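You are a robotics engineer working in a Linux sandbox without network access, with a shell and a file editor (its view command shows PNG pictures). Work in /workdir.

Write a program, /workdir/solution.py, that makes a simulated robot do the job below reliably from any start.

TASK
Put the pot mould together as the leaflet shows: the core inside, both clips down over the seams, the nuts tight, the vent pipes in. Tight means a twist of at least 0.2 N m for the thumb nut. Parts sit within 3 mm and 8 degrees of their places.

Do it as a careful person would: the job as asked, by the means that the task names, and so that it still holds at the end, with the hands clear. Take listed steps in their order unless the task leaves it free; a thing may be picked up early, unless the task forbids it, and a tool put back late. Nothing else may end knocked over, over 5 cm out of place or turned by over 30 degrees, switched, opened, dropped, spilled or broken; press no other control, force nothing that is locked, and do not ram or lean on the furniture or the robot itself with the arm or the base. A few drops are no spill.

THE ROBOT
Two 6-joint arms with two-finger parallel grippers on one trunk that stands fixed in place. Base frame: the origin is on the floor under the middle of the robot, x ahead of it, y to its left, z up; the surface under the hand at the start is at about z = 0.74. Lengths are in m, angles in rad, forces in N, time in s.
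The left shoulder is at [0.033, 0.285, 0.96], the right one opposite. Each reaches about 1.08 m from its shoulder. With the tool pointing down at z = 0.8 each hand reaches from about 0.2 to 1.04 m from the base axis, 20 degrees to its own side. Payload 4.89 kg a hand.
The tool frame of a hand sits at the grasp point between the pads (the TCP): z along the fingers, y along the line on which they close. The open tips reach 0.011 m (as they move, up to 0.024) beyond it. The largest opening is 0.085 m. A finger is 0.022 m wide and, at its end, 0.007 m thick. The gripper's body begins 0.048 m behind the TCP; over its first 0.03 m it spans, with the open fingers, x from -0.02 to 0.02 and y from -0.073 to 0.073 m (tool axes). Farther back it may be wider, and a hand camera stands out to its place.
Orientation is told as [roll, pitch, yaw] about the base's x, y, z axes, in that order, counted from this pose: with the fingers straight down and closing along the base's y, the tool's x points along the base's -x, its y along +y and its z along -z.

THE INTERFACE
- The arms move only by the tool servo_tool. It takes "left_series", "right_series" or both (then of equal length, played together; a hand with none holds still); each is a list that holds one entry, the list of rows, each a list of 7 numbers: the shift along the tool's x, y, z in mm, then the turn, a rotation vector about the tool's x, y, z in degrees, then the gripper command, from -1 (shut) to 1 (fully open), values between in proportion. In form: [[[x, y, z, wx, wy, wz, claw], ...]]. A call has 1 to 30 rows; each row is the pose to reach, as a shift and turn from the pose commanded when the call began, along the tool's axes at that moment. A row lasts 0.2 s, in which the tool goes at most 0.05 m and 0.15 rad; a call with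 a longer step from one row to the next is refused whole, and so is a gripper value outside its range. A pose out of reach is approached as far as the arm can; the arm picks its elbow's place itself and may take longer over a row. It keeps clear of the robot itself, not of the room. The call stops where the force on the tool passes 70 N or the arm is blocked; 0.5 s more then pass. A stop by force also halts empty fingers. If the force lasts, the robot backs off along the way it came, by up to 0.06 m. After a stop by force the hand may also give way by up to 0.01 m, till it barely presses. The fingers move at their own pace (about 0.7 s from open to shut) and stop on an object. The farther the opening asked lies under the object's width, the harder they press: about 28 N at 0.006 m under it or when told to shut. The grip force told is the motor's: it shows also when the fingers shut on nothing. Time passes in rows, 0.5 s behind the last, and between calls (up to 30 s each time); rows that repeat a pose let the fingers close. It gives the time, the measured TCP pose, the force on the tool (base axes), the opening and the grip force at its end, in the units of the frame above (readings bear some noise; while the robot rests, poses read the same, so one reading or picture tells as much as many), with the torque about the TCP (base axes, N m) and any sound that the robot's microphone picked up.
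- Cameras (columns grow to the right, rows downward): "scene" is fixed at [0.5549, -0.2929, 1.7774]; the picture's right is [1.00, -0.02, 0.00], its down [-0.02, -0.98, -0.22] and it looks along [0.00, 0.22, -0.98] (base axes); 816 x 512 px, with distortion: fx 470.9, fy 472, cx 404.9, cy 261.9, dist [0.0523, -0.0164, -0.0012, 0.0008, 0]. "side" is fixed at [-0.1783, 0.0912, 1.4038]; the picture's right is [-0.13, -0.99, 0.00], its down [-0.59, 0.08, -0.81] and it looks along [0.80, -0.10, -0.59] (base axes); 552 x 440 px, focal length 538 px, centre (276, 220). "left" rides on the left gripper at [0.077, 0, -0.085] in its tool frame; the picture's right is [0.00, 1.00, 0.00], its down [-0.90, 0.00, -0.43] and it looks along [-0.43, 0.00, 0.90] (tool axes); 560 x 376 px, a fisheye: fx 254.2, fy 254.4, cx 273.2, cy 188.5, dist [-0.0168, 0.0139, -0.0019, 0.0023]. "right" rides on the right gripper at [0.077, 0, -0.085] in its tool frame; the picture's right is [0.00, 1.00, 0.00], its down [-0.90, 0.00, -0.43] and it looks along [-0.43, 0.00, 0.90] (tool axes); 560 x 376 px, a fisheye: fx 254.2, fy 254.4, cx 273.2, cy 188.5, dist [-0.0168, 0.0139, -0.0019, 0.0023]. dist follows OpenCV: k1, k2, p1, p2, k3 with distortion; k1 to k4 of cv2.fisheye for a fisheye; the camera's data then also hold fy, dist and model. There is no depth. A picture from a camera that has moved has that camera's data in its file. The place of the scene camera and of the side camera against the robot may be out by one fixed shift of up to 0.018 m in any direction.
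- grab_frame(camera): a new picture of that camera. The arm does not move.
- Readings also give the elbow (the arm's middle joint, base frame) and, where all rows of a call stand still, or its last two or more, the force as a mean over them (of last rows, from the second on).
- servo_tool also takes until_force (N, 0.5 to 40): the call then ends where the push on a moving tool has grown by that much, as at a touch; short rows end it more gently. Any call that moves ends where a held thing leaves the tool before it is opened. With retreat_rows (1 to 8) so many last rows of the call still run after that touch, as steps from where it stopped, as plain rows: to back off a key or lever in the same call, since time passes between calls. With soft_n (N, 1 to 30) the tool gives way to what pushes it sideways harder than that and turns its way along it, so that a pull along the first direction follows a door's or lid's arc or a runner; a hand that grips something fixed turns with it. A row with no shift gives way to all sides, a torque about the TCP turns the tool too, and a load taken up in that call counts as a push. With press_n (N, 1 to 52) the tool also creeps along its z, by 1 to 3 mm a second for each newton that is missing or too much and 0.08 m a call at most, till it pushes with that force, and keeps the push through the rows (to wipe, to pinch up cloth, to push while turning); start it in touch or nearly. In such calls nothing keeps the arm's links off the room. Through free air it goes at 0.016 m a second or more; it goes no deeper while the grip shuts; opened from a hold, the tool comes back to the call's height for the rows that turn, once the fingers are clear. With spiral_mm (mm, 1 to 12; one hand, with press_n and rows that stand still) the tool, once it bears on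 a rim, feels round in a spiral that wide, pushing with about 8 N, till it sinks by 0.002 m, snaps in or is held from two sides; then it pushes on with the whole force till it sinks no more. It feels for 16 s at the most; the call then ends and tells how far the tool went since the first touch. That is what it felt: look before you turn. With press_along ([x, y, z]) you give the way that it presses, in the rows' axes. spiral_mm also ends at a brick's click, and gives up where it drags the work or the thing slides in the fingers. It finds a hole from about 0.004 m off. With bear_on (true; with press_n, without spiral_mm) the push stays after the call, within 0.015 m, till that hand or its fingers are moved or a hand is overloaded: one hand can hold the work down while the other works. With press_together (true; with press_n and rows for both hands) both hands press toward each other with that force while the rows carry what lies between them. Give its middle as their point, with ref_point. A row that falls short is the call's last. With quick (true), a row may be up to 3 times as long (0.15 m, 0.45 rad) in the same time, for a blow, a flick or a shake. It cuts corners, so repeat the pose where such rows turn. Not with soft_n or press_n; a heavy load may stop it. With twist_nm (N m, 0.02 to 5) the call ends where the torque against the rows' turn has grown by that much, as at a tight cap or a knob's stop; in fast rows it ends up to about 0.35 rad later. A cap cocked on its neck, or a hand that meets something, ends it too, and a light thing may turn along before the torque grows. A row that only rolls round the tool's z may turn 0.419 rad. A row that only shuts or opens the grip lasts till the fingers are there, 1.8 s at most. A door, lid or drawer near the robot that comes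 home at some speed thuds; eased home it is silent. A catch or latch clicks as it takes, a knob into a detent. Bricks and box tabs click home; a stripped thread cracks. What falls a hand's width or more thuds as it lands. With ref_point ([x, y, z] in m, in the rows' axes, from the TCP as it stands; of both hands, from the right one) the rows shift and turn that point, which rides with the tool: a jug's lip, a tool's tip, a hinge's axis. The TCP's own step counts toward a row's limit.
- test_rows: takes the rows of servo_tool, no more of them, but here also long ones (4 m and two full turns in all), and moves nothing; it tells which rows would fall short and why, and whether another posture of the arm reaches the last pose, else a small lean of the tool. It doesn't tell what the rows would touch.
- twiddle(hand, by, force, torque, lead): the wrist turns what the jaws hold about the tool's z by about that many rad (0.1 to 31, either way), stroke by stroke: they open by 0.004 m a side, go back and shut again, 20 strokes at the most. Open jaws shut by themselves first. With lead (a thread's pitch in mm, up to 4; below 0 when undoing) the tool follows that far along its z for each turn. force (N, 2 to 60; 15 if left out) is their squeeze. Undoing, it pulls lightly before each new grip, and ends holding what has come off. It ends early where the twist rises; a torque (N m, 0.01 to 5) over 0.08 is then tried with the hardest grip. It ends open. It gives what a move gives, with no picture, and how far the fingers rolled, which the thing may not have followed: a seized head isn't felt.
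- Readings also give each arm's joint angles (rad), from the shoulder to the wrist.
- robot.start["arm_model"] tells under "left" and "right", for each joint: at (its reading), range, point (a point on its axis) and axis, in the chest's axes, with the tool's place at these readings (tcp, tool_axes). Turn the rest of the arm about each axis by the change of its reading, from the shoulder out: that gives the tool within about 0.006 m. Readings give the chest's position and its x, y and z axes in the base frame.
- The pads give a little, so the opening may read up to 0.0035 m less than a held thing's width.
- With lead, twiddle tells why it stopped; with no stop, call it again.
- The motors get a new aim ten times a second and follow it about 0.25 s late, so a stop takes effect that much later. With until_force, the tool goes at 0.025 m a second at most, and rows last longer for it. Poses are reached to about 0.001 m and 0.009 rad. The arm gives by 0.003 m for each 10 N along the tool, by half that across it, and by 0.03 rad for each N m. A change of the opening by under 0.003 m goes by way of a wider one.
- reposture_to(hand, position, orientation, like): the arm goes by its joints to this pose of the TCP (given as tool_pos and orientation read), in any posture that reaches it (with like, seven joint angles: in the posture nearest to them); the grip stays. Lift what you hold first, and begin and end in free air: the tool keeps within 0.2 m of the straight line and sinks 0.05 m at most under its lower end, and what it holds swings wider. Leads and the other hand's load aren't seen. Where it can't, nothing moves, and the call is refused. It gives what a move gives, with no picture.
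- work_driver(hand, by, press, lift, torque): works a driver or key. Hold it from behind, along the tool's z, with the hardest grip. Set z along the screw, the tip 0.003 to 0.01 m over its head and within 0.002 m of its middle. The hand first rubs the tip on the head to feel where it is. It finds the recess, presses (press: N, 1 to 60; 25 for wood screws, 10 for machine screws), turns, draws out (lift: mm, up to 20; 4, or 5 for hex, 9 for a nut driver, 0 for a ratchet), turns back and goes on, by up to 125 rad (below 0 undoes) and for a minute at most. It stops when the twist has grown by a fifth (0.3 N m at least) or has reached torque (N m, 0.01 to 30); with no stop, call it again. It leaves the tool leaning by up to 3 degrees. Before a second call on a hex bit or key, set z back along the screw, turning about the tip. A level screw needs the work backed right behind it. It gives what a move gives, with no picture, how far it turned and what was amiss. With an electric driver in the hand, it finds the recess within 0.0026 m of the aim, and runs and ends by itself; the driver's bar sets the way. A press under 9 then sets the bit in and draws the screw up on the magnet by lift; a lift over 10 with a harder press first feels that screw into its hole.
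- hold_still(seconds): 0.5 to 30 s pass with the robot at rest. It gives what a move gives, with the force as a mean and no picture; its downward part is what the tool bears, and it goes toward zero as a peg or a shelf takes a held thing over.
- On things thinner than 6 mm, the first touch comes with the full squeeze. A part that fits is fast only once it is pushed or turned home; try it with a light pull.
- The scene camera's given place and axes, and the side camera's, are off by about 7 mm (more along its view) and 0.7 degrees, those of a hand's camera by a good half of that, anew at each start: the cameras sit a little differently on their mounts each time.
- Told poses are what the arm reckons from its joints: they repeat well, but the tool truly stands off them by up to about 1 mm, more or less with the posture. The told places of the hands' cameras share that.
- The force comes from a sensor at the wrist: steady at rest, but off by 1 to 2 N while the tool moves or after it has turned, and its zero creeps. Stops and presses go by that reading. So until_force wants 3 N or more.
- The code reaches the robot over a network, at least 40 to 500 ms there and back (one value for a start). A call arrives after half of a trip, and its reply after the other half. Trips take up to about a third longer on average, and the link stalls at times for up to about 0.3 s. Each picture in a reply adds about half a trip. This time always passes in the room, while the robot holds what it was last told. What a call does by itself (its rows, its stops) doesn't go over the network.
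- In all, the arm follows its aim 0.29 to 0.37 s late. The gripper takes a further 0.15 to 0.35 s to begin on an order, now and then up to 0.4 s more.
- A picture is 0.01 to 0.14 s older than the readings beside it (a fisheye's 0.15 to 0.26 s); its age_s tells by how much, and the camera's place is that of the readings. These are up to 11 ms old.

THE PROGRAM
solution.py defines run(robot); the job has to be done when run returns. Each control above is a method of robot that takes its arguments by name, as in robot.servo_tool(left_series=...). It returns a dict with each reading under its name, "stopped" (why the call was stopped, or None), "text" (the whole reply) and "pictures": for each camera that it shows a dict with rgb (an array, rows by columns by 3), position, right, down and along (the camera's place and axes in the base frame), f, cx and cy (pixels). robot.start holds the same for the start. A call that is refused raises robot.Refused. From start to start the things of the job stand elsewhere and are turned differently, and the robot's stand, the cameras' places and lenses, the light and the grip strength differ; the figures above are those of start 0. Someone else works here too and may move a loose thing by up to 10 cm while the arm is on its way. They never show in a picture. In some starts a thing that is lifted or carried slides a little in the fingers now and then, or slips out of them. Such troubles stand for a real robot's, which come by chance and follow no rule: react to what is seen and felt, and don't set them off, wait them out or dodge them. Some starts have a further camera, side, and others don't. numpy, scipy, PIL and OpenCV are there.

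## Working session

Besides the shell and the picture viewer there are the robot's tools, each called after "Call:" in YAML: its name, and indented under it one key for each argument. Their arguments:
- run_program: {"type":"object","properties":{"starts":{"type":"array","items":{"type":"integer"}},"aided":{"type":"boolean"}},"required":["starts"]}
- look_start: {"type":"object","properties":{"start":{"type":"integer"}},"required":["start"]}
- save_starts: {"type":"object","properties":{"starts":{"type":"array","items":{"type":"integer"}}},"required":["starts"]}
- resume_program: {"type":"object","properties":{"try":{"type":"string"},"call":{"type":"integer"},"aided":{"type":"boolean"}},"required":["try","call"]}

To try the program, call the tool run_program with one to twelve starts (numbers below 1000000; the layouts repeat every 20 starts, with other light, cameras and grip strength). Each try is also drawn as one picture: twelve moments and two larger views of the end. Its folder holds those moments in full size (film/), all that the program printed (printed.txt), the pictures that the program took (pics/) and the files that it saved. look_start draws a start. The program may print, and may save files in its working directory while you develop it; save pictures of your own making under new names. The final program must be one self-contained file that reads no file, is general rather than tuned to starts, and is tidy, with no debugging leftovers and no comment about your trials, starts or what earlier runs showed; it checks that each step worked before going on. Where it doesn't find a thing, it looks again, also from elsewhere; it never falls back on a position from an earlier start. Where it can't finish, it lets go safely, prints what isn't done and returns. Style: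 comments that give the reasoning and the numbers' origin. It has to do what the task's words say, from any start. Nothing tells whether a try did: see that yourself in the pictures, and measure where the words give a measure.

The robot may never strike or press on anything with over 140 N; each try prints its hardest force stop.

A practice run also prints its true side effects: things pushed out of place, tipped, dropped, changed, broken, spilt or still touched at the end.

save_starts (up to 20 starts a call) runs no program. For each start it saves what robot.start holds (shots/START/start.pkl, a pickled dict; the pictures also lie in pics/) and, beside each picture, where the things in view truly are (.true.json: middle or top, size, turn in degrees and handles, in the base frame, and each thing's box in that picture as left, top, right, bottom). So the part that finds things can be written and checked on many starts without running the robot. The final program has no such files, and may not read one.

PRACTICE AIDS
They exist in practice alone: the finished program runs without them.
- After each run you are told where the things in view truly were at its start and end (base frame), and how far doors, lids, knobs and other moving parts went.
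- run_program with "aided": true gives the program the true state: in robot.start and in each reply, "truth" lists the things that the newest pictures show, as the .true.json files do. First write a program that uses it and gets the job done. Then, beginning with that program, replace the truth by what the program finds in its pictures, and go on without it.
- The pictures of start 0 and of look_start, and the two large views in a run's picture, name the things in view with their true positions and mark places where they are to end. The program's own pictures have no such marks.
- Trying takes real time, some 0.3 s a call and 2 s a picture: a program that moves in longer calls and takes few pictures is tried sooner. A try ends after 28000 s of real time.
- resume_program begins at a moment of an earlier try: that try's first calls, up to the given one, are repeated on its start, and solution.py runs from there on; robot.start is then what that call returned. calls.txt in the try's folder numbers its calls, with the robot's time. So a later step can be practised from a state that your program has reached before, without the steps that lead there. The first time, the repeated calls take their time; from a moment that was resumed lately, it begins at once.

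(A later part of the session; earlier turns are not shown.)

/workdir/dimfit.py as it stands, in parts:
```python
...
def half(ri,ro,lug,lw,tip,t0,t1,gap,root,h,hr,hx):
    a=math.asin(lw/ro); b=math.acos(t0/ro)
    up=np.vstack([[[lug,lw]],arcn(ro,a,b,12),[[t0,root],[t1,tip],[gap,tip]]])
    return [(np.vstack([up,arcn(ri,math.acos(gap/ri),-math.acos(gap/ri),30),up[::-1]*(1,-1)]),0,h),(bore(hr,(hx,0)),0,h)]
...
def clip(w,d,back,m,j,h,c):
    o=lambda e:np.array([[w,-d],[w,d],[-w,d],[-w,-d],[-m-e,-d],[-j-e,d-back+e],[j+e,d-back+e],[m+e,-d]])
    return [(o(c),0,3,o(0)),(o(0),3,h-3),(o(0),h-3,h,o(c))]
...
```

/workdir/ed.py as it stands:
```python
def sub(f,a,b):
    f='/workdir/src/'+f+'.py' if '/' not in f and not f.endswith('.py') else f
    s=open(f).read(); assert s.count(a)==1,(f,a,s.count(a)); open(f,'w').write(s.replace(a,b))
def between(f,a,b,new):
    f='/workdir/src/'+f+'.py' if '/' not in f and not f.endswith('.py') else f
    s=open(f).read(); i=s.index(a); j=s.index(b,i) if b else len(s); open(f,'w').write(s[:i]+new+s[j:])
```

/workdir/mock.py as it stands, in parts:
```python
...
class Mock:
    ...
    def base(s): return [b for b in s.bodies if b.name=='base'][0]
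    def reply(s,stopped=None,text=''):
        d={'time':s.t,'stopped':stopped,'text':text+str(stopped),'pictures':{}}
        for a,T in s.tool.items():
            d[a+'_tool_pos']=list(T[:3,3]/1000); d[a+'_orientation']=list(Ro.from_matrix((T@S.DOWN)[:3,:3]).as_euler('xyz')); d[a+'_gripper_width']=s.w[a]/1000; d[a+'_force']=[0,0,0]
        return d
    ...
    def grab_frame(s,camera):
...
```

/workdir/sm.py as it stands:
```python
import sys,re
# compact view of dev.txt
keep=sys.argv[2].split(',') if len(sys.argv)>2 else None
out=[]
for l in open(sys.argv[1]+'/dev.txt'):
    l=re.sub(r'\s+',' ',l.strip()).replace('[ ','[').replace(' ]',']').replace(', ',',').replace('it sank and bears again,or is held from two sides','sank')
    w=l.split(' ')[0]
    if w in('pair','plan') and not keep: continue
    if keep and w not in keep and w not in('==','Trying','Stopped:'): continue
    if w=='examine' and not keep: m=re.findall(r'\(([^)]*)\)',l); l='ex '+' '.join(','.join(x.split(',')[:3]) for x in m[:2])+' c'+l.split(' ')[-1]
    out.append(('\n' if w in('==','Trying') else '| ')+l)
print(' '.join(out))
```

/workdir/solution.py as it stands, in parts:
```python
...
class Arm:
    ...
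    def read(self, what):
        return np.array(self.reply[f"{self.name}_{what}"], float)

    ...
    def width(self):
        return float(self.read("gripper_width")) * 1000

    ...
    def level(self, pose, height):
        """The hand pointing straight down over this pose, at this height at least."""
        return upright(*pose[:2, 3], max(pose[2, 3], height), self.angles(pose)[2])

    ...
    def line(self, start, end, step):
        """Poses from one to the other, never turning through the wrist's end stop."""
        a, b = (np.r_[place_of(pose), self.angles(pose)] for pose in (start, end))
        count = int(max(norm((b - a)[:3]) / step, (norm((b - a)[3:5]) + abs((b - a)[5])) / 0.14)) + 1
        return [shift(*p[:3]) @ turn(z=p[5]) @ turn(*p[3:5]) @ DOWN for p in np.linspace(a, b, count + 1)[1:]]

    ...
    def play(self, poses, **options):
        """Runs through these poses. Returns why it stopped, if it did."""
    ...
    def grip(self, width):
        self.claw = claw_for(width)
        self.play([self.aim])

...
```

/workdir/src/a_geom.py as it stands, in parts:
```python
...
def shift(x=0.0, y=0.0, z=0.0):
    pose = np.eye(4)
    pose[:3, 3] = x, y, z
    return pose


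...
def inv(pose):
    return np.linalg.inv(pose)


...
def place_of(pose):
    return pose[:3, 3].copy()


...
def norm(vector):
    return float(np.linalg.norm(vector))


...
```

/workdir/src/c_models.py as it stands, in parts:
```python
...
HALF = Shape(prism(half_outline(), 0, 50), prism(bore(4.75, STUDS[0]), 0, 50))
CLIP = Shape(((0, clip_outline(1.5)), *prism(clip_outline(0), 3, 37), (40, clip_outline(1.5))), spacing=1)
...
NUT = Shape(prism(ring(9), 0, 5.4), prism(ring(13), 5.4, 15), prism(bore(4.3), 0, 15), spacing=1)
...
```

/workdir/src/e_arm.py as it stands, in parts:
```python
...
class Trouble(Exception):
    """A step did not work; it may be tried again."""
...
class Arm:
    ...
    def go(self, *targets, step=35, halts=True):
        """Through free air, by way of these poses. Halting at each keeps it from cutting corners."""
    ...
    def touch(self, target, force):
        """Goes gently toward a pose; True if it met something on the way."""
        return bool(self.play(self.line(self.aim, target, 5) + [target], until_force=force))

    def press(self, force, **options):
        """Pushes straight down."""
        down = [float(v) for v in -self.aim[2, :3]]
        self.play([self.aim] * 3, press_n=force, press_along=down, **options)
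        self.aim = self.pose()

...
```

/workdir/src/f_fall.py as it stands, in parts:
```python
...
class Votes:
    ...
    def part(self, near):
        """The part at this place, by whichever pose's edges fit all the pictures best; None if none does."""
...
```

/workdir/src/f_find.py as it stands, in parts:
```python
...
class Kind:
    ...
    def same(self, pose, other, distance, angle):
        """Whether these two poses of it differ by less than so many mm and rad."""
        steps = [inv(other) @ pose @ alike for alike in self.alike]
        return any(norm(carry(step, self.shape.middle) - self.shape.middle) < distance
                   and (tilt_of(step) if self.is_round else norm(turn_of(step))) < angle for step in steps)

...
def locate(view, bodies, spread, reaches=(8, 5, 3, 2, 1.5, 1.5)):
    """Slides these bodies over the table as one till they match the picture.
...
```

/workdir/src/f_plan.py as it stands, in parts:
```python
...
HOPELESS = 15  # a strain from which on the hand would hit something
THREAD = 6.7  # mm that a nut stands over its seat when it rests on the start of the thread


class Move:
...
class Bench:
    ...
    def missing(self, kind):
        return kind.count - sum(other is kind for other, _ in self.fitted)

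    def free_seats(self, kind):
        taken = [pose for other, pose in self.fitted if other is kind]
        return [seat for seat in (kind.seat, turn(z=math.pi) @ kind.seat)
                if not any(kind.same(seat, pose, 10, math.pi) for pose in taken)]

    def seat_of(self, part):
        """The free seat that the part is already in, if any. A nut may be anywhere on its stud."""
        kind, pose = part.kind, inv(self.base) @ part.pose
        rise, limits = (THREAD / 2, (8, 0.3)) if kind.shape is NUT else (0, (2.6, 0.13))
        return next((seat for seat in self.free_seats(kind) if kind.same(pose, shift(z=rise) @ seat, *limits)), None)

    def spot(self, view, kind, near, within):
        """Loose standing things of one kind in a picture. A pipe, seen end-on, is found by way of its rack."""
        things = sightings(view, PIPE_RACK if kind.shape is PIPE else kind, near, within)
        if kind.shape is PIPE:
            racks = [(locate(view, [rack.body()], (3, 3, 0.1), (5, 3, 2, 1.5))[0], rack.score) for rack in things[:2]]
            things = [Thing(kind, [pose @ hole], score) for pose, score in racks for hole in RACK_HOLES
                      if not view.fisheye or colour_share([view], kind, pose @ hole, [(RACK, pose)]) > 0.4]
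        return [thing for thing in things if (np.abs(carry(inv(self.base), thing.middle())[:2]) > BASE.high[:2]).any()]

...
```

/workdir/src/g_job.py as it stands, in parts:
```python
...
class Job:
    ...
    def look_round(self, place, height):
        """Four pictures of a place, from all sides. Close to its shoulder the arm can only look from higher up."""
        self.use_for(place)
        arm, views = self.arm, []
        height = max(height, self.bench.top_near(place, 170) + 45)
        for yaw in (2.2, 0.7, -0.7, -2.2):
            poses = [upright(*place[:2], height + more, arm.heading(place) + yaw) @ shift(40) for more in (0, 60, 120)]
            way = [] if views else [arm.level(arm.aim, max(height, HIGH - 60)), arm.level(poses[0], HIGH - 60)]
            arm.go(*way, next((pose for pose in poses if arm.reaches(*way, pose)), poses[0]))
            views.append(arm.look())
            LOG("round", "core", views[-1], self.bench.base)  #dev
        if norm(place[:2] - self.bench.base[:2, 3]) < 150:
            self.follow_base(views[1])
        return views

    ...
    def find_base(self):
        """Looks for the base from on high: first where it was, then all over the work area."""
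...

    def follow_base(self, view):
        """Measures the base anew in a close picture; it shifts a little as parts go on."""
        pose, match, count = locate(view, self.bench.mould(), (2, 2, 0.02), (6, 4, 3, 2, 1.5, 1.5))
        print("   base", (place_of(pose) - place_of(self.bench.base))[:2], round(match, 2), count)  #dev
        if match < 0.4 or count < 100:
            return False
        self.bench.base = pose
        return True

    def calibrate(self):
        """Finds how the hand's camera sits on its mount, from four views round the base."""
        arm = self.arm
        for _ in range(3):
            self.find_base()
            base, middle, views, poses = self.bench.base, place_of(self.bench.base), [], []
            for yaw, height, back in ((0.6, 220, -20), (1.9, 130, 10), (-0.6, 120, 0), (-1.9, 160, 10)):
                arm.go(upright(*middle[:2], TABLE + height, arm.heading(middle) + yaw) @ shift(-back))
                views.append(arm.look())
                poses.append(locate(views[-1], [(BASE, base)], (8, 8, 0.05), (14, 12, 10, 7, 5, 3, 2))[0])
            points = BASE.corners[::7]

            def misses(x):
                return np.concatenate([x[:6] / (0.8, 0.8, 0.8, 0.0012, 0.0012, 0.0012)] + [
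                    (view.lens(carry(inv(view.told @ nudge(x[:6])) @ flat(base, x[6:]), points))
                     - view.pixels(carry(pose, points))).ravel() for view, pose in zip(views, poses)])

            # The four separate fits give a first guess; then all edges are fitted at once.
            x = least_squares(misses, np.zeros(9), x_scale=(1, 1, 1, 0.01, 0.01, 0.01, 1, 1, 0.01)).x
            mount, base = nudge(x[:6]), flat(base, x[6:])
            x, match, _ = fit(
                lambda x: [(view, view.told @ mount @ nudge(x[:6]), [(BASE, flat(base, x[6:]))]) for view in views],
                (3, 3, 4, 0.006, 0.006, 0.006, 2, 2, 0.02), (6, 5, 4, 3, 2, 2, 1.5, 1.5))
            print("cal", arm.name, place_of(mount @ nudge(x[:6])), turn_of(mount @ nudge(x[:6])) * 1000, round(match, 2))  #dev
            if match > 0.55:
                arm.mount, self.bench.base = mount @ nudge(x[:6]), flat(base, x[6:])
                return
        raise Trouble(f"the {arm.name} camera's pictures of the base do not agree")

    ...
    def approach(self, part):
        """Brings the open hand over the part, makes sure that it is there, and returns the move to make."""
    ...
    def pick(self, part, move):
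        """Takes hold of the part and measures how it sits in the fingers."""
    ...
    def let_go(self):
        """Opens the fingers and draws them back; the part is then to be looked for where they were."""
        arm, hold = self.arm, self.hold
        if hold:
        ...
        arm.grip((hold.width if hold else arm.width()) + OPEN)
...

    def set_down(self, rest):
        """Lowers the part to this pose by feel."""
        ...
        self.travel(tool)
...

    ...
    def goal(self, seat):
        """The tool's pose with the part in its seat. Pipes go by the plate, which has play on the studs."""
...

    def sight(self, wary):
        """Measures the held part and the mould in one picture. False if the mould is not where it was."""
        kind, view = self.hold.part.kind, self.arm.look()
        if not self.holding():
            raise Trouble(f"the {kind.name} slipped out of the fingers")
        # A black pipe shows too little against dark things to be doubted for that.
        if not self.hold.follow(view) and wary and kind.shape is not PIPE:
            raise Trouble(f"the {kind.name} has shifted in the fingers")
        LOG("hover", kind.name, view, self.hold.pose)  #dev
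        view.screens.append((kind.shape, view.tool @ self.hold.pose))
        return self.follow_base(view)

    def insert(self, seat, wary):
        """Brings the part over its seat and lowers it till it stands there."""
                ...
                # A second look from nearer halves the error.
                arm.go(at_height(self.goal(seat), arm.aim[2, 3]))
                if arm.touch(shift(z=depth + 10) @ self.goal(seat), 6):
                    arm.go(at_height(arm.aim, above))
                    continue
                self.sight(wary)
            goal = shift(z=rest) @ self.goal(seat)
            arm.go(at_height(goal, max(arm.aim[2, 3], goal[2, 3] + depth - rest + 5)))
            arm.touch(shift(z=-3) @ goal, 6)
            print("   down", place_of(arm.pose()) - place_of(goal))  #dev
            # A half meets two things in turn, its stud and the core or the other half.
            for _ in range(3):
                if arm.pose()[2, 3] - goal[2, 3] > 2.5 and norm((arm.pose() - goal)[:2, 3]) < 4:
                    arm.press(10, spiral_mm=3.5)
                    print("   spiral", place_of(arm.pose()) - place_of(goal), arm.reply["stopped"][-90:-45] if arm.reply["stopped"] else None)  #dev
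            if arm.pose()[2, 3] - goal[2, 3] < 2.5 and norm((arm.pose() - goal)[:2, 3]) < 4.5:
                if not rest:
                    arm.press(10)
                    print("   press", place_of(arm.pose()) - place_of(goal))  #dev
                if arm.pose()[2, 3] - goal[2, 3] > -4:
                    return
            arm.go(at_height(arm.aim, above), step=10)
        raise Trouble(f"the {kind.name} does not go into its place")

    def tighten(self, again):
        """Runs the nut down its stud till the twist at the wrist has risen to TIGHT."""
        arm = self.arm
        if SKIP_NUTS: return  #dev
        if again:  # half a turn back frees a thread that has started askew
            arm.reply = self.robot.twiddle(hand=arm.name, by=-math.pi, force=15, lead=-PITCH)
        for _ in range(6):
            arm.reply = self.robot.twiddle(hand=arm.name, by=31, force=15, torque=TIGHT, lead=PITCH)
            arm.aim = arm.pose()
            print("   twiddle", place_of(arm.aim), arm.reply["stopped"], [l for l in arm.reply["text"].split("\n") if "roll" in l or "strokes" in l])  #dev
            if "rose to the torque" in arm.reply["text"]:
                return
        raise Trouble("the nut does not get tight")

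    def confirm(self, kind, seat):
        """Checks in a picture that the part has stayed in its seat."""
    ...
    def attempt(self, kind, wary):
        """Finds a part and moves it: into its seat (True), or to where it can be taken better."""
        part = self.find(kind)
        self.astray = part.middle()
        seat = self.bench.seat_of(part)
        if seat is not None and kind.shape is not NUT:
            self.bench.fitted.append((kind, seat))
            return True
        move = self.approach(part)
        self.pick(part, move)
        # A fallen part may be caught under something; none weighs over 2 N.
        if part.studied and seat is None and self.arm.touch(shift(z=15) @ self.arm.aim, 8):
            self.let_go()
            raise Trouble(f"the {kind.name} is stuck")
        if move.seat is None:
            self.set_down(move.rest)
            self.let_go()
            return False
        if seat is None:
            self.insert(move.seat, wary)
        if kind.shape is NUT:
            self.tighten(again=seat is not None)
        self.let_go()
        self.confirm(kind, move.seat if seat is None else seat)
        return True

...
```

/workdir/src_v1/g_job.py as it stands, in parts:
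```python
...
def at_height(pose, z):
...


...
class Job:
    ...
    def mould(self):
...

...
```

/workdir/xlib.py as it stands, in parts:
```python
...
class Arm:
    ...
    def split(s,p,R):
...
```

```bash
cd /workdir && cat ed.py && cp -r src src_v2 && python3 - <<'E'
from ed import *
sub('src/f_plan.py','''THREAD = 6.7  # mm that a nut stands over its seat when it rests on the start of the thread
''','''THREAD = 6.7  # mm that a nut stands over its seat when it rests on the start of the thread
SEAM = 45  # mm over its seat from which on a clip has hold of the seam: 50, less the lead-in
''')
between('src/f_plan.py','    def seat_of(self, part):','    def spot(self','''    def seat_of(self, part):
        """The free seat that the part is in, if any. A nut may be anywhere on its stud, a clip on its seam."""
        kind, pose = part.kind, inv(self.base) @ part.pose
        way = {NUT: THREAD, CLIP: SEAM}.get(kind.shape, 0)
        rise, limits = shift(z=np.clip(pose[2, 3] - kind.seat[2, 3], 0, way)), (6, 0.3) if way else SEATED
        return next((seat for seat in self.free_seats(kind) if kind.same(pose, rise @ seat, *limits)), None)

''')
sub('src/f_plan.py','''SEAM = 45''','''SEATED = 2.6, 0.13  # mm and rad; a little within the task's 3 mm and 8 degrees
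SEAM = 45''')
between('src/g_job.py','''            arm.touch(shift(z=-3) @ goal, 6)
''','''        raise Trouble(f"the {kind.name} does not go into its place")''','''            if self.lower(goal):
                return
            arm.go(at_height(arm.aim, above), step=10)
''')
sub('src/g_job.py','''    def tighten(self, again):''','''    def lower(self, goal):
        """Lowers the part by feel till the tool is at this pose. False if it finds no way in."""
        arm, kind = self.arm, self.hold.part.kind
        limit = SEAM if kind.shape is CLIP else 2.5

        def short():
            return arm.pose()[2, 3] - goal[2, 3]

        def aside():
            return norm((arm.pose() - goal)[:2, 3])

        arm.touch(shift(z=-3) @ goal, 6)
        print("   down", place_of(arm.pose()) - place_of(goal))  #dev
        # A half meets up to three things in turn: the stud's top, its shoulder, the other half.
        for _ in range(3):
            if short() > limit and aside() < 4:
                arm.press(10, spiral_mm=3.5)
                print("   spiral", place_of(arm.pose()) - place_of(goal))  #dev
        if kind.shape is CLIP and short() < limit:
            # From here on it is only pushed: it may be wedged, and a pull would lift both halves.
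            arm.touch(at_height(goal, arm.aim[2, 3] + 0.5), 8)
            arm.press(10 if short() < 2.5 else 25)
            print("   press", place_of(arm.pose()) - place_of(goal))  #dev
            return True
        if short() > limit or aside() > 4.5:
            return False
        if kind.shape is not NUT:
            arm.press(10)
            print("   press", place_of(arm.pose()) - place_of(goal))  #dev
        if kind.shape is HALF:
            # The play on the stud is taken up: outward to leave room for the second half, which closes the seam.
            outward = (arm.aim @ self.hold.pose)[:3, 0]
            arm.touch(shift(*outward * (1.5 if self.bench.missing(kind) > 1 else -1) + 0.5 * Z) @ arm.aim, 8)
        return short() > -4

    def tighten(self, again):''')
between('src/g_job.py','''        if seat is not None and kind.shape is not NUT:
''','''        self.let_go()
        self.confirm(''','''        if seat is not None and kind.shape is not NUT and kind.same(inv(self.bench.base) @ part.pose, seat, *SEATED):
            self.bench.fitted.append((kind, seat))
            return True
        move = self.approach(part)
        self.pick(part, move)
        if seat is None:
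            # A fallen part may be caught under something; none weighs over 2 N.
            if part.studied and self.arm.touch(shift(z=15) @ self.arm.aim, 8):
                self.let_go()
                raise Trouble(f"the {kind.name} is stuck")
            if move.seat is None:
                self.set_down(move.rest)
                self.let_go()
                return False
            self.insert(move.seat, wary)
        elif kind.shape is CLIP:
            self.lower(self.goal(seat))
        if kind.shape is NUT:
            self.tighten(again=seat is not None)
''')
E
sed -n '/def insert/,/def tighten/p;/def attempt/,/def recover/p' src/g_job.py
```

```text
def sub(f,a,b):
    f='/workdir/src/'+f+'.py' if '/' not in f and not f.endswith('.py') else f
    s=open(f).read(); assert s.count(a)==1,(f,a,s.count(a)); open(f,'w').write(s.replace(a,b))
def between(f,a,b,new):
    f='/workdir/src/'+f+'.py' if '/' not in f and not f.endswith('.py') else f
    s=open(f).read(); i=s.index(a); j=s.index(b,i) if b else len(s); open(f,'w').write(s[:i]+new+s[j:])
    def insert(self, seat, wary):
        """Brings the part over its seat and lowers it till it stands there."""
        arm, kind = self.arm, self.hold.part.kind
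        rest = THREAD if kind.shape is NUT else 0
        depth = kind.entry - seat[2, 3]
        self.travel(self.goal(seat))
        for _ in range(4):
            if not self.sight(wary):
                self.find_base()
                arm.go(at_height(self.goal(seat), HIGH - 60))
                self.travel(self.goal(seat))
                continue
            above = max(arm.aim[2, 3], self.goal(seat)[2, 3] + depth + 12)
            if arm.aim[2, 3] > self.goal(seat)[2, 3] + depth + 34:
                # A second look from nearer halves the error.
                arm.go(at_height(self.goal(seat), arm.aim[2, 3]))
                if arm.touch(shift(z=depth + 10) @ self.goal(seat), 6):
                    arm.go(at_height(arm.aim, above))
                    continue
                self.sight(wary)
            goal = shift(z=rest) @ self.goal(seat)
            arm.go(at_height(goal, max(arm.aim[2, 3], goal[2, 3] + depth - rest + 5)))
            if self.lower(goal):
                return
            arm.go(at_height(arm.aim, above), step=10)
        raise Trouble(f"the {kind.name} does not go into its place")

    def lower(self, goal):
        """Lowers the part by feel till the tool is at this pose. False if it finds no way in."""
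        arm, kind = self.arm, self.hold.part.kind
        limit = SEAM if kind.shape is CLIP else 2.5

        def short():
            return arm.pose()[2, 3] - goal[2, 3]

        def aside():
            return norm((arm.pose() - goal)[:2, 3])

        arm.touch(shift(z=-3) @ goal, 6)
        print("   down", place_of(arm.pose()) - place_of(goal))  #dev
        # A half meets up to three things in turn: the stud's top, its shoulder, the other half.
        for _ in range(3):
            if short() > limit and aside() < 4:
                arm.press(10, spiral_mm=3.5)
                print("   spiral", place_of(arm.pose()) - place_of(goal))  #dev
        if kind.shape is CLIP and short() < limit:
            # From here on it is only pushed: it may be wedged, and a pull would lift both halves.
            arm.touch(at_height(goal, arm.aim[2, 3] + 0.5), 8)
            arm.press(10 if short() < 2.5 else 25)
            print("   press", place_of(arm.pose()) - place_of(goal))  #dev
            return True
        if short() > limit or aside() > 4.5:
            return False
        if kind.shape is not NUT:
            arm.press(10)
            print("   press", place_of(arm.pose()) - place_of(goal))  #dev
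        if kind.shape is HALF:
            # The play on the stud is taken up: outward to leave room for the second half, which closes the seam.
            outward = (arm.aim @ self.hold.pose)[:3, 0]
            arm.touch(shift(*outward * (1.5 if self.bench.missing(kind) > 1 else -1) + 0.5 * Z) @ arm.aim, 8)
        return short() > -4

    def tighten(self, again):
    def attempt(self, kind, wary):
        """Finds a part and moves it: into its seat (True), or to where it can be taken better."""
        part = self.find(kind)
        self.astray = part.middle()
        seat = self.bench.seat_of(part)
        if seat is not None and kind.shape is not NUT and kind.same(inv(self.bench.base) @ part.pose, seat, *SEATED):
            self.bench.fitted.append((kind, seat))
            return True
        move = self.approach(part)
        self.pick(part, move)
        if seat is None:
            # A fallen part may be caught under something; none weighs over 2 N.
            if part.studied and self.arm.touch(shift(z=15) @ self.arm.aim, 8):
                self.let_go()
                raise Trouble(f"the {kind.name} is stuck")
            if move.seat is None:
                self.set_down(move.rest)
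                self.let_go()
                return False
            self.insert(move.seat, wary)
        elif kind.shape is CLIP:
            self.lower(self.goal(seat))
        if kind.shape is NUT:
            self.tighten(again=seat is not None)
        self.let_go()
        self.confirm(kind, move.seat if seat is None else seat)
        return True

    def recover(self):
```

```bash
cd /workdir && python3 - <<'E'
from ed import *
sub('src/g_job.py','''        if norm(place[:2] - self.bench.base[:2, 3]) < 150:
            self.follow_base(views[1])
''','''        # A part that lies on the mould spoils the match, but by far less than a mould that has moved.
        if norm(place[:2] - self.bench.base[:2, 3]) < 150 and self.follow_base(views[1]) < 0.2:
            self.find_base()
''')
between('src/g_job.py','    def follow_base(self, view):','    def calibrate','''    def follow_base(self, view):
        """Measures the base anew in a close picture, as it shifts a little, and tells how well it matches."""
        pose, match, count = locate(view, self.bench.mould(), (2, 2, 0.02), (6, 4, 3, 2, 1.5, 1.5))
        print("   base", (place_of(pose) - place_of(self.bench.base))[:2], round(match, 2), count)  #dev
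        match *= count > 100
        if match > 0.4:
            self.bench.base = pose
        return match

''')
sub('src/g_job.py','        return self.follow_base(view)\n','        return self.follow_base(view) > 0.4\n')
E
for r in 78 79 82; do python3 sm.py runs/016_start$r lies,move,INJECT,held,examine | grep -B1 -A1 -E "Trying again: the fingers" | cut -c1-420; echo; done
cat > src/x_clip.py <<'E'

np.set_printoptions(precision=1,suppress=True,linewidth=160)
def run(robot):
    arm=Arm.__new__(Arm); arm.robot=robot; arm.name='left'; arm.side=1; arm.reply=robot.start; arm.aim=arm.pose(); arm.claw=-1.0; arm.root=np.array([33.,285.])
    goal=shift(*-np.array(OFF))@arm.level(arm.aim,0)
    def say(tag): print(tag,place_of(arm.pose())-place_of(goal),arm.read('force'),arm.reply['stopped'])
    arm.touch(at_height(goal, arm.aim[2, 3] + 0.5), 8); say('settle')
    arm.press(10 if OFF[2]<2.5 else 25); say('press')
    arm.grip(36); arm.go(arm.aim@shift(z=-60),step=20); robot.grab_frame(camera='left')
E
(cat src/{a_geom,b_shape,c_models,d_view,e_arm}.py; echo "OFF=(0.6,0.4,2.6)"; cat src/x_clip.py) > solution.py; sed -n 245,250p runs/016_start77/calls.txt
```

```text
== pipe t 1018 | lies [(4.46,0.94,90),(3.76,0.87,88)] [586.3 -62.1 758.2] | lies [(2.23,0.47,68),(2.03,0.43,119),(1.8,0.4,42)] [584.6 -66.4 768.5] | lies [(0.0,0.0,142),(0.0,0.0,38)] [747.1 -148.8 745.4] | lies [(2.21,0.52,18),(2.07,0.57,19),(2.07,0.48,45)] [727.4 -69.9 789.3] | lies [(2.41,0.59,91),(1.93,0.45,38),(1.81,0.43,38)] [743.5 -167.4 755.6] | lies [(1.74,0.37,44),(1.64,0.37,24),(1.23,0.27,157)] [730.3 -60.3
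Trying again: the fingers did not close on the pipe. 
== pipe t 1177 | lies [(2.15,0.51,25),(1.79,0.4,155),(1.29,0.29,151)] [734.1 -63.8 781.4] | lies [(1.91,0.42,90),(1.87,0.45,80),(1.84,0.43,26)] [729.1 -43.4 787.9] | lies [(1.18,0.28,148),(0.0,0.0,31)] [747.3 -152.9 764.1] | lies [(2.72,0.58,76),(2.37,0.51,108),(2.25,0.49,55)] [572.8 -73.3 762.3] | lies [(2.35,0.53,73),(2.21,0.49,67),(2.12,0.48,105)] [572.8 -72.5 760.9] | move right (array([356.5,-110.5,745.8]),90) [

== clip t 357 | lies [(2.46,0.54,90),(0.0,0.0,92)] [697.9 -60.9 750.] | lies [(4.61,0.78,90),(2.98,0.54,88)] [696.3 -61.1 750.3] | move right (array([427.2,195.9,740.]),0) [17.6 0. 25.5] 14.8 leans 30 60 
Trying again: the fingers met something on their way to the clip. 
== clip t 426 | lies [(4.57,0.78,89),(4.3,0.73,91)] [696. -61. 749.8] | lies [(4.83,0.82,90),(3.87,0.66,90)] [696.1 -61. 750.7] | move right (array([400.5,171.3,740.]),0) [-17.6 -0. 25.5] 14.8 leans 30 60 | held [-13.7 -0.1 29.5] 0.76 w 14.7 

== half t 292 | examine [325.3 278.9 765.] [0.92,0.27,0.23] 0.7 | lies [(4.7,0.78,180),(4.68,0.78,180),(4.67,0.78,0)] [326. 278.8 764.5] | move left seat [58. 0. 38.] 20 leans 0 0 
Trying again: the fingers met something on their way to the half. 
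== half t 341 | lies [(5.56,0.86,180),(5.55,0.86,180),(5.55,0.86,180)] [368.8 316.9 764.5] | lies [(5.34,0.8,180),(5.29,0.81,0),(1.34,0.23,1)] [368.1 316.9 764.7] | move left seat [58. 0. 38.] 20 leans 0 0 | held [57.9 -0.6 38.] 0.89 w 20.0 

245 605.2 s grab_frame
246 615.4 s servo_tool
247 617.7 s servo_tool
248 628.6 s servo_tool
249 631.3 s servo_tool
250 631.6 s grab_frame
```

Call:
resume_program:
  try: "016_start90"
  call: 269
  aided: true

```text
start 90: the program crashed; ended at 615 s after 4 calls; force stops 0; side effects: none; picture: runs/018_start90/film.png
truly, at the start (base frame, m): mould base middle [0.562, 0.018, 0.781], turned -88.0 degrees; mould core middle [0.381, 0.108, 0.759], turned 78.0 degrees; mould half middle [0.389, 0.254, 0.765], turned -9.0 degrees; seam clip middle [0.403, -0.007, 0.76], turned 102.0 degrees; mould half middle [0.55, 0.32, 0.765], turned 150.0 degrees; seam clip middle [0.351, 0.041, 0.76], turned -89.0 degrees; pouring plate middle [0.597, -0.246, 0.755], turned -69.0 degrees; vent pipe middle [0.46, -0.148, 0.778], turned 102.0 degrees; vent pipe middle [0.472, -0.203, 0.778], turned 102.0 degrees; thumb nut middle [0.358, -0.138, 0.747], turned 12.0 degrees; thumb nut middle [0.463, -0.271, 0.747], turned 172.0 degrees; leaflet middle [0.79, 0.066, 0.873], turned -91.0 degrees; pipe rack middle [0.466, -0.176, 0.75], turned -78.0 degrees; teal mailer left inner wall middle [0.457, -0.401, 0.741], turned to 0.0 degrees (shut 90.0, open 0.0); teal mailer left wall top middle [0.457, -0.435, 0.741], turned to 0.0 degrees (shut 90.0, open 0.0); teal mailer left back ear middle [0.544, -0.48, 0.741], turned to 0.0 degrees (shut 90.0, open 0.0)
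truly, at the end (base frame, m): mould base middle [0.562, 0.018, 0.781], turned -88.0 degrees; mould core middle [0.562, 0.018, 0.777], turned 50.0 degrees; mould half middle [0.563, -0.018, 0.779], turned -88.0 degrees; seam clip middle [0.506, 0.016, 0.774], turned 93.0 degrees; mould half middle [0.561, 0.054, 0.779], turned 92.0 degrees; seam clip middle [0.62, 0.02, 0.774], turned -89.0 degrees; pouring plate middle [0.597, -0.246, 0.755], turned -69.0 degrees; vent pipe middle [0.46, -0.148, 0.778], turned 102.0 degrees; vent pipe middle [0.472, -0.203, 0.778], turned 102.0 degrees; thumb nut middle [0.358, -0.138, 0.747], turned 12.0 degrees; thumb nut middle [0.463, -0.271, 0.747], turned 172.0 degrees; leaflet middle [0.79, 0.066, 0.873], turned -91.0 degrees; pipe rack middle [0.466, -0.176, 0.75], turned -78.0 degrees; teal mailer front wall middle [0.369, -0.6, 0.741], turned to 0.0 degrees (shut 90.0, open 0.0); teal mailer right front ear middle [0.37, -0.72, 0.741], turned to -0.0 degrees (shut 90.0, open 0.0); teal mailer left front ear middle [0.37, -0.48, 0.741], turned to -0.0 degrees (shut 90.0, open 0.0)
truly, parts that move: teal mailer left inner wall turns from 90 (shut) to 0 (open) degrees: 0 at the start, 0 to 0 on the way, 0 at the end; teal mailer left wall top turns from 90 (shut) to 0 (open) degrees: 0 at the start, 0 to 0 on the way, 0 at the end; teal mailer left back ear turns from 90 (shut) to 0 (open) degrees: 0 at the start, 0 to 0 on the way, 0 at the end; teal mailer left lid wing turns from 90 (shut) to 0 (open) degrees: 0 at the start, 0 to 0 on the way, 0 at the end; teal mailer front wall turns from 90 (shut) to 0 (open) degrees: 0 at the start, 0 to 0 on the way, 0 at the end; teal mailer left front ear turns from 90 (shut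) to 0 (open) degrees: -0 at the start, -0 to -0 on the way, -0 at the end; teal mailer right front ear turns from 90 (shut) to 0 (open) degrees: -0 at the start, -0 to -0 on the way, -0 at the end; teal mailer left outer wall turns from 90 (shut) to 0 (open) degrees: 0 at the start, 0 to 0 on the way, 0 at the end
settle [0.5 0.4 2.7] [ 0.7 -0.3  0. ] None
press [0.7 0.3 2.4] [-4.4  2.4 23.5] None
Traceback (most recent call last):
  File "solution.py", line 624, in run
    arm.grip(36); arm.go(arm.aim@shift(z=-60),step=20); robot.grab_frame(camera='left')
                  ~~~~~~^^^^^^^^^^^^^^^^^^^^^^^^^^^^^^
  File "solution.py", line 593, in go
    raise Trouble(f"the {self.name} hand did not arrive: {why}")
<run_path>.Trouble: the left hand did not arrive: it fell short
```

```bash
cd /workdir && cat > src/x_clip.py <<'E'

np.set_printoptions(precision=1,suppress=True,linewidth=160)
def run(robot):
    arm=Arm.__new__(Arm); arm.robot=robot; arm.name='left'; arm.side=1; arm.reply=robot.start; arm.aim=arm.pose(); arm.claw=-1.0; arm.root=np.array([33.,285.])
    goal=shift(*-np.array(OFF))@arm.level(arm.aim,0)
    def say(tag): print(tag,place_of(arm.pose())-place_of(goal),place_of(arm.aim)-place_of(goal),arm.read('force'),arm.width(),[l[:150] for l in arm.reply['text'].split('\n') if not l.startswith(('left_','right_','chest','time','left joints','right joints','stops so'))])
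    arm.press(25); say('press')
    arm.play([arm.aim]*2); say('still')
    arm.grip(36); say('open')
    arm.play([arm.aim]*2); say('still')
    arm.play(arm.line(arm.aim,shift(z=60)@arm.aim,20)*1); say('up')
    arm.play([arm.aim]*2); say('still')
E
(cat src/{a_geom,b_shape,c_models,d_view,e_arm}.py; echo "OFF=(0.6,0.4,2.6)"; cat src/x_clip.py) > solution.py
```

```text
(no output)
```

Call:
resume_program:
  try: "016_start90"
  call: 269

```text
start 90: the program ran to its end; ended at 618 s after 6 calls; force stops 0; side effects: none; picture: runs/019_start90/film.png
truly, at the start (base frame, m): mould base middle [0.562, 0.018, 0.781], turned -88.0 degrees; mould core middle [0.381, 0.108, 0.759], turned 78.0 degrees; mould half middle [0.389, 0.254, 0.765], turned -9.0 degrees; seam clip middle [0.403, -0.007, 0.76], turned 102.0 degrees; mould half middle [0.55, 0.32, 0.765], turned 150.0 degrees; seam clip middle [0.351, 0.041, 0.76], turned -89.0 degrees; pouring plate middle [0.597, -0.246, 0.755], turned -69.0 degrees; vent pipe middle [0.46, -0.148, 0.778], turned 102.0 degrees; vent pipe middle [0.472, -0.203, 0.778], turned 102.0 degrees; thumb nut middle [0.358, -0.138, 0.747], turned 12.0 degrees; thumb nut middle [0.463, -0.271, 0.747], turned 172.0 degrees; leaflet middle [0.79, 0.066, 0.873], turned -91.0 degrees; pipe rack middle [0.466, -0.176, 0.75], turned -78.0 degrees; teal mailer left inner wall middle [0.457, -0.401, 0.741], turned to 0.0 degrees (shut 90.0, open 0.0); teal mailer left wall top middle [0.457, -0.435, 0.741], turned to 0.0 degrees (shut 90.0, open 0.0); teal mailer left back ear middle [0.544, -0.48, 0.741], turned to 0.0 degrees (shut 90.0, open 0.0)
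truly, at the end (base frame, m): mould base middle [0.562, 0.018, 0.781], turned -88.0 degrees; mould core middle [0.562, 0.018, 0.777], turned 50.0 degrees; mould half middle [0.563, -0.018, 0.779], turned -88.0 degrees; seam clip middle [0.506, 0.016, 0.774], turned 93.0 degrees; mould half middle [0.561, 0.054, 0.779], turned 92.0 degrees; seam clip middle [0.619, 0.02, 0.774], turned -89.0 degrees; pouring plate middle [0.597, -0.246, 0.755], turned -69.0 degrees; vent pipe middle [0.46, -0.148, 0.778], turned 102.0 degrees; vent pipe middle [0.472, -0.203, 0.778], turned 102.0 degrees; thumb nut middle [0.358, -0.138, 0.747], turned 12.0 degrees; thumb nut middle [0.463, -0.271, 0.747], turned 172.0 degrees; leaflet middle [0.79, 0.066, 0.873], turned -91.0 degrees; pipe rack middle [0.466, -0.176, 0.75], turned -78.0 degrees; teal mailer front wall middle [0.369, -0.6, 0.741], turned to 0.0 degrees (shut 90.0, open 0.0); teal mailer right front ear middle [0.37, -0.72, 0.741], turned to -0.0 degrees (shut 90.0, open 0.0); teal mailer left front ear middle [0.37, -0.48, 0.741], turned to -0.0 degrees (shut 90.0, open 0.0)
truly, parts that move: teal mailer left inner wall turns from 90 (shut) to 0 (open) degrees: 0 at the start, 0 to 0 on the way, 0 at the end; teal mailer left wall top turns from 90 (shut) to 0 (open) degrees: 0 at the start, 0 to 0 on the way, 0 at the end; teal mailer left back ear turns from 90 (shut) to 0 (open) degrees: 0 at the start, 0 to 0 on the way, 0 at the end; teal mailer front wall turns from 90 (shut) to 0 (open) degrees: 0 at the start, 0 to 0 on the way, 0 at the end; teal mailer right front ear turns from 90 (shut) to 0 (open) degrees: -0 at the start, -0 to -0 on the way, -0 at the end; teal mailer left front ear turns from 90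 (shut) to 0 (open) degrees: -0 at the start, -0 to -0 on the way, -0 at the end
press [0.8 0.2 2.5] [0.8 0.2 2.5] [-6.   3.5 24.2] 21.6 []
still [1.1 0.1 2.5] [0.9 0.2 2.5] [-4.9  2.6 23.8] 21.6 []
open [1.2 0.2 1.6] [1.  0.2 2.2] [0.4 0.4 0.3] 36.0 []
still [1.2 0.2 1.6] [1.  0.2 2. ] [0.1 0.5 0.4] 36.0 []
up [ 0.8  0.3 51.1] [ 0.8  0.3 51.1] [ 0.5  0.2 -0.6] 36.0 []
still [ 0.8  0.2 51.4] [ 0.8  0.3 51.2] [ 0.6  0.  -0.6] 36.0 []
```

```bash
cd /workdir && cat > src/x_clip.py <<'E'

np.set_printoptions(precision=1,suppress=True,linewidth=160)
def run(robot):
    arm=Arm.__new__(Arm); arm.robot=robot; arm.name='left'; arm.side=1; arm.reply=robot.start; arm.aim=arm.pose(); arm.claw=-1.0; arm.root=np.array([33.,285.])
    goal=shift(*-np.array(OFF))@arm.level(arm.aim,0)
    def say(tag): print(tag,place_of(arm.pose())-place_of(goal),place_of(arm.aim)-place_of(goal),arm.read('force'))
    for F,o in ((10,{}),(25,{}),(10,dict(spiral_mm=1.5)),(10,{})):
        arm.press(F,**o); say(f'press {F} {o}')
        p=arm.pose(); arm.aim=shift(z=-0.35*arm.read('force')[2])@p
        arm.play([p]*2); say(' ease')
        arm.grip(36); say(' open')
        z=arm.aim; arm.play([shift(z=10)@z]*3); say(' up10')
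        arm.play([z]*3); say(' back'); arm.grip(0)
    arm.grip(36); arm.go(arm.aim@shift(z=-60))
E
(cat src/{a_geom,b_shape,c_models,d_view,e_arm}.py; echo "OFF=(0.6,0.4,2.6)"; cat src/x_clip.py) > solution.py
```

```text
(no output)
```

Call:
resume_program:
  try: "016_start90"
  call: 269

```text
start 90: the program ran to its end; ended at 665 s after 26 calls; force stops 0; side effects: none; picture: runs/020_start90/film.png
truly, at the start (base frame, m): mould base middle [0.562, 0.018, 0.781], turned -88.0 degrees; mould core middle [0.381, 0.108, 0.759], turned 78.0 degrees; mould half middle [0.389, 0.254, 0.765], turned -9.0 degrees; seam clip middle [0.403, -0.007, 0.76], turned 102.0 degrees; mould half middle [0.55, 0.32, 0.765], turned 150.0 degrees; seam clip middle [0.351, 0.041, 0.76], turned -89.0 degrees; pouring plate middle [0.597, -0.246, 0.755], turned -69.0 degrees; vent pipe middle [0.46, -0.148, 0.778], turned 102.0 degrees; vent pipe middle [0.472, -0.203, 0.778], turned 102.0 degrees; thumb nut middle [0.358, -0.138, 0.747], turned 12.0 degrees; thumb nut middle [0.463, -0.271, 0.747], turned 172.0 degrees; leaflet middle [0.79, 0.066, 0.873], turned -91.0 degrees; pipe rack middle [0.466, -0.176, 0.75], turned -78.0 degrees; teal mailer left inner wall middle [0.457, -0.401, 0.741], turned to 0.0 degrees (shut 90.0, open 0.0); teal mailer left wall top middle [0.457, -0.435, 0.741], turned to 0.0 degrees (shut 90.0, open 0.0); teal mailer left back ear middle [0.544, -0.48, 0.741], turned to 0.0 degrees (shut 90.0, open 0.0)
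truly, at the end (base frame, m): mould base middle [0.562, 0.018, 0.781], turned -88.0 degrees; mould core middle [0.562, 0.018, 0.777], turned 50.0 degrees; mould half middle [0.563, -0.018, 0.779], turned -88.0 degrees; seam clip middle [0.506, 0.016, 0.774], turned 93.0 degrees; mould half middle [0.561, 0.054, 0.779], turned 91.0 degrees; seam clip middle [0.618, 0.02, 0.774], turned -89.0 degrees; pouring plate middle [0.597, -0.246, 0.755], turned -69.0 degrees; vent pipe middle [0.46, -0.148, 0.778], turned 102.0 degrees; vent pipe middle [0.472, -0.203, 0.778], turned 102.0 degrees; thumb nut middle [0.358, -0.138, 0.747], turned 12.0 degrees; thumb nut middle [0.463, -0.271, 0.747], turned 172.0 degrees; leaflet middle [0.79, 0.066, 0.873], turned -91.0 degrees; pipe rack middle [0.466, -0.176, 0.75], turned -78.0 degrees; teal mailer front wall middle [0.369, -0.6, 0.741], turned to 0.0 degrees (shut 90.0, open 0.0); teal mailer right front ear middle [0.37, -0.72, 0.741], turned to -0.0 degrees (shut 90.0, open 0.0); teal mailer left front ear middle [0.37, -0.48, 0.741], turned to -0.0 degrees (shut 90.0, open 0.0)
truly, parts that move: teal mailer left inner wall turns from 90 (shut) to 0 (open) degrees: 0 at the start, 0 to 0 on the way, 0 at the end; teal mailer left wall top turns from 90 (shut) to 0 (open) degrees: 0 at the start, 0 to 0 on the way, 0 at the end; teal mailer left back ear turns from 90 (shut) to 0 (open) degrees: 0 at the start, 0 to 0 on the way, 0 at the end; teal mailer front wall turns from 90 (shut) to 0 (open) degrees: 0 at the start, 0 to 0 on the way, 0 at the end; teal mailer right front ear turns from 90 (shut) to 0 (open) degrees: -0 at the start, -0 to -0 on the way, -0 at the end; teal mailer left front ear turns from 90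 (shut) to 0 (open) degrees: -0 at the start, -0 to -0 on the way, -0 at the end
press 10 {} [0.8 0.3 2.6] [0.8 0.3 2.6] [-2.7  1.6 11.1]
 ease [0.9 0.3 2.6] [0.8 0.3 2.6] [-0.2  0.2  2.6]
 open [0.9 0.4 1.6] [0.9 0.3 2.3] [0.4 0.4 0.2]
 up10 [ 1.   0.4 11.8] [ 0.9  0.4 12.1] [0.2 0.  0.1]
 back [1.2 0.3 2.2] [1.  0.3 2.3] [ 0.  -0.2  0.9]
press 25 {} [1.2 0.2 2.2] [1.2 0.2 2.2] [-3.1  2.5 23.8]
 ease [1.3 0.2 2.3] [1.2 0.2 2.2] [1.4 0.6 6.4]
 open [1.2 0.1 2.3] [1.2 0.2 2.3] [ 0.3 -0.2  0.5]
 up10 [1.  0.1 9.7] [1.  0.1 9.7] [-0.3 -0.1  0. ]
 back [1.  0.2 2.4] [1.2 0.2 2.3] [0.5 0.2 0.7]
press 10 {'spiral_mm': 1.5} [-0.1 -0.5  2.3] [-0.1 -0.5  2.3] [3.6 0.4 8.5]
 ease [-0.2 -0.3  2.3] [-0.1 -0.4  2.3] [ 5.9 -0.9  1.7]
 open [-0.1 -0.3  2.3] [-0.1 -0.4  2.3] [ 0.1 -0.2 -0.1]
 up10 [-1.8  0.2 12.2] [-0.6 -0.2 12.3] [0.3 0.4 0. ]
 back [-0.8 -0.   2. ] [-0.3 -0.3  2.2] [-0.1 -0.1  0.4]
press 10 {} [-0.8 -0.1  2. ] [-0.8 -0.1  2. ] [-2.4  1.7 11.1]
 ease [-0.9 -0.1  2. ] [-0.8 -0.1  2. ] [ 3.1 -0.1  2.4]
 open [-0.8 -0.1  1.1] [-0.8 -0.1  1.7] [ 0.  -0.3  0.2]
 up10 [-1.  -0.4 10.9] [-0.9 -0.2 11.5] [0.2 0.  0.2]
 back [-0.9 -0.   1.8] [-0.8 -0.1  1.8] [ 0.5 -0.4  0.7]
```

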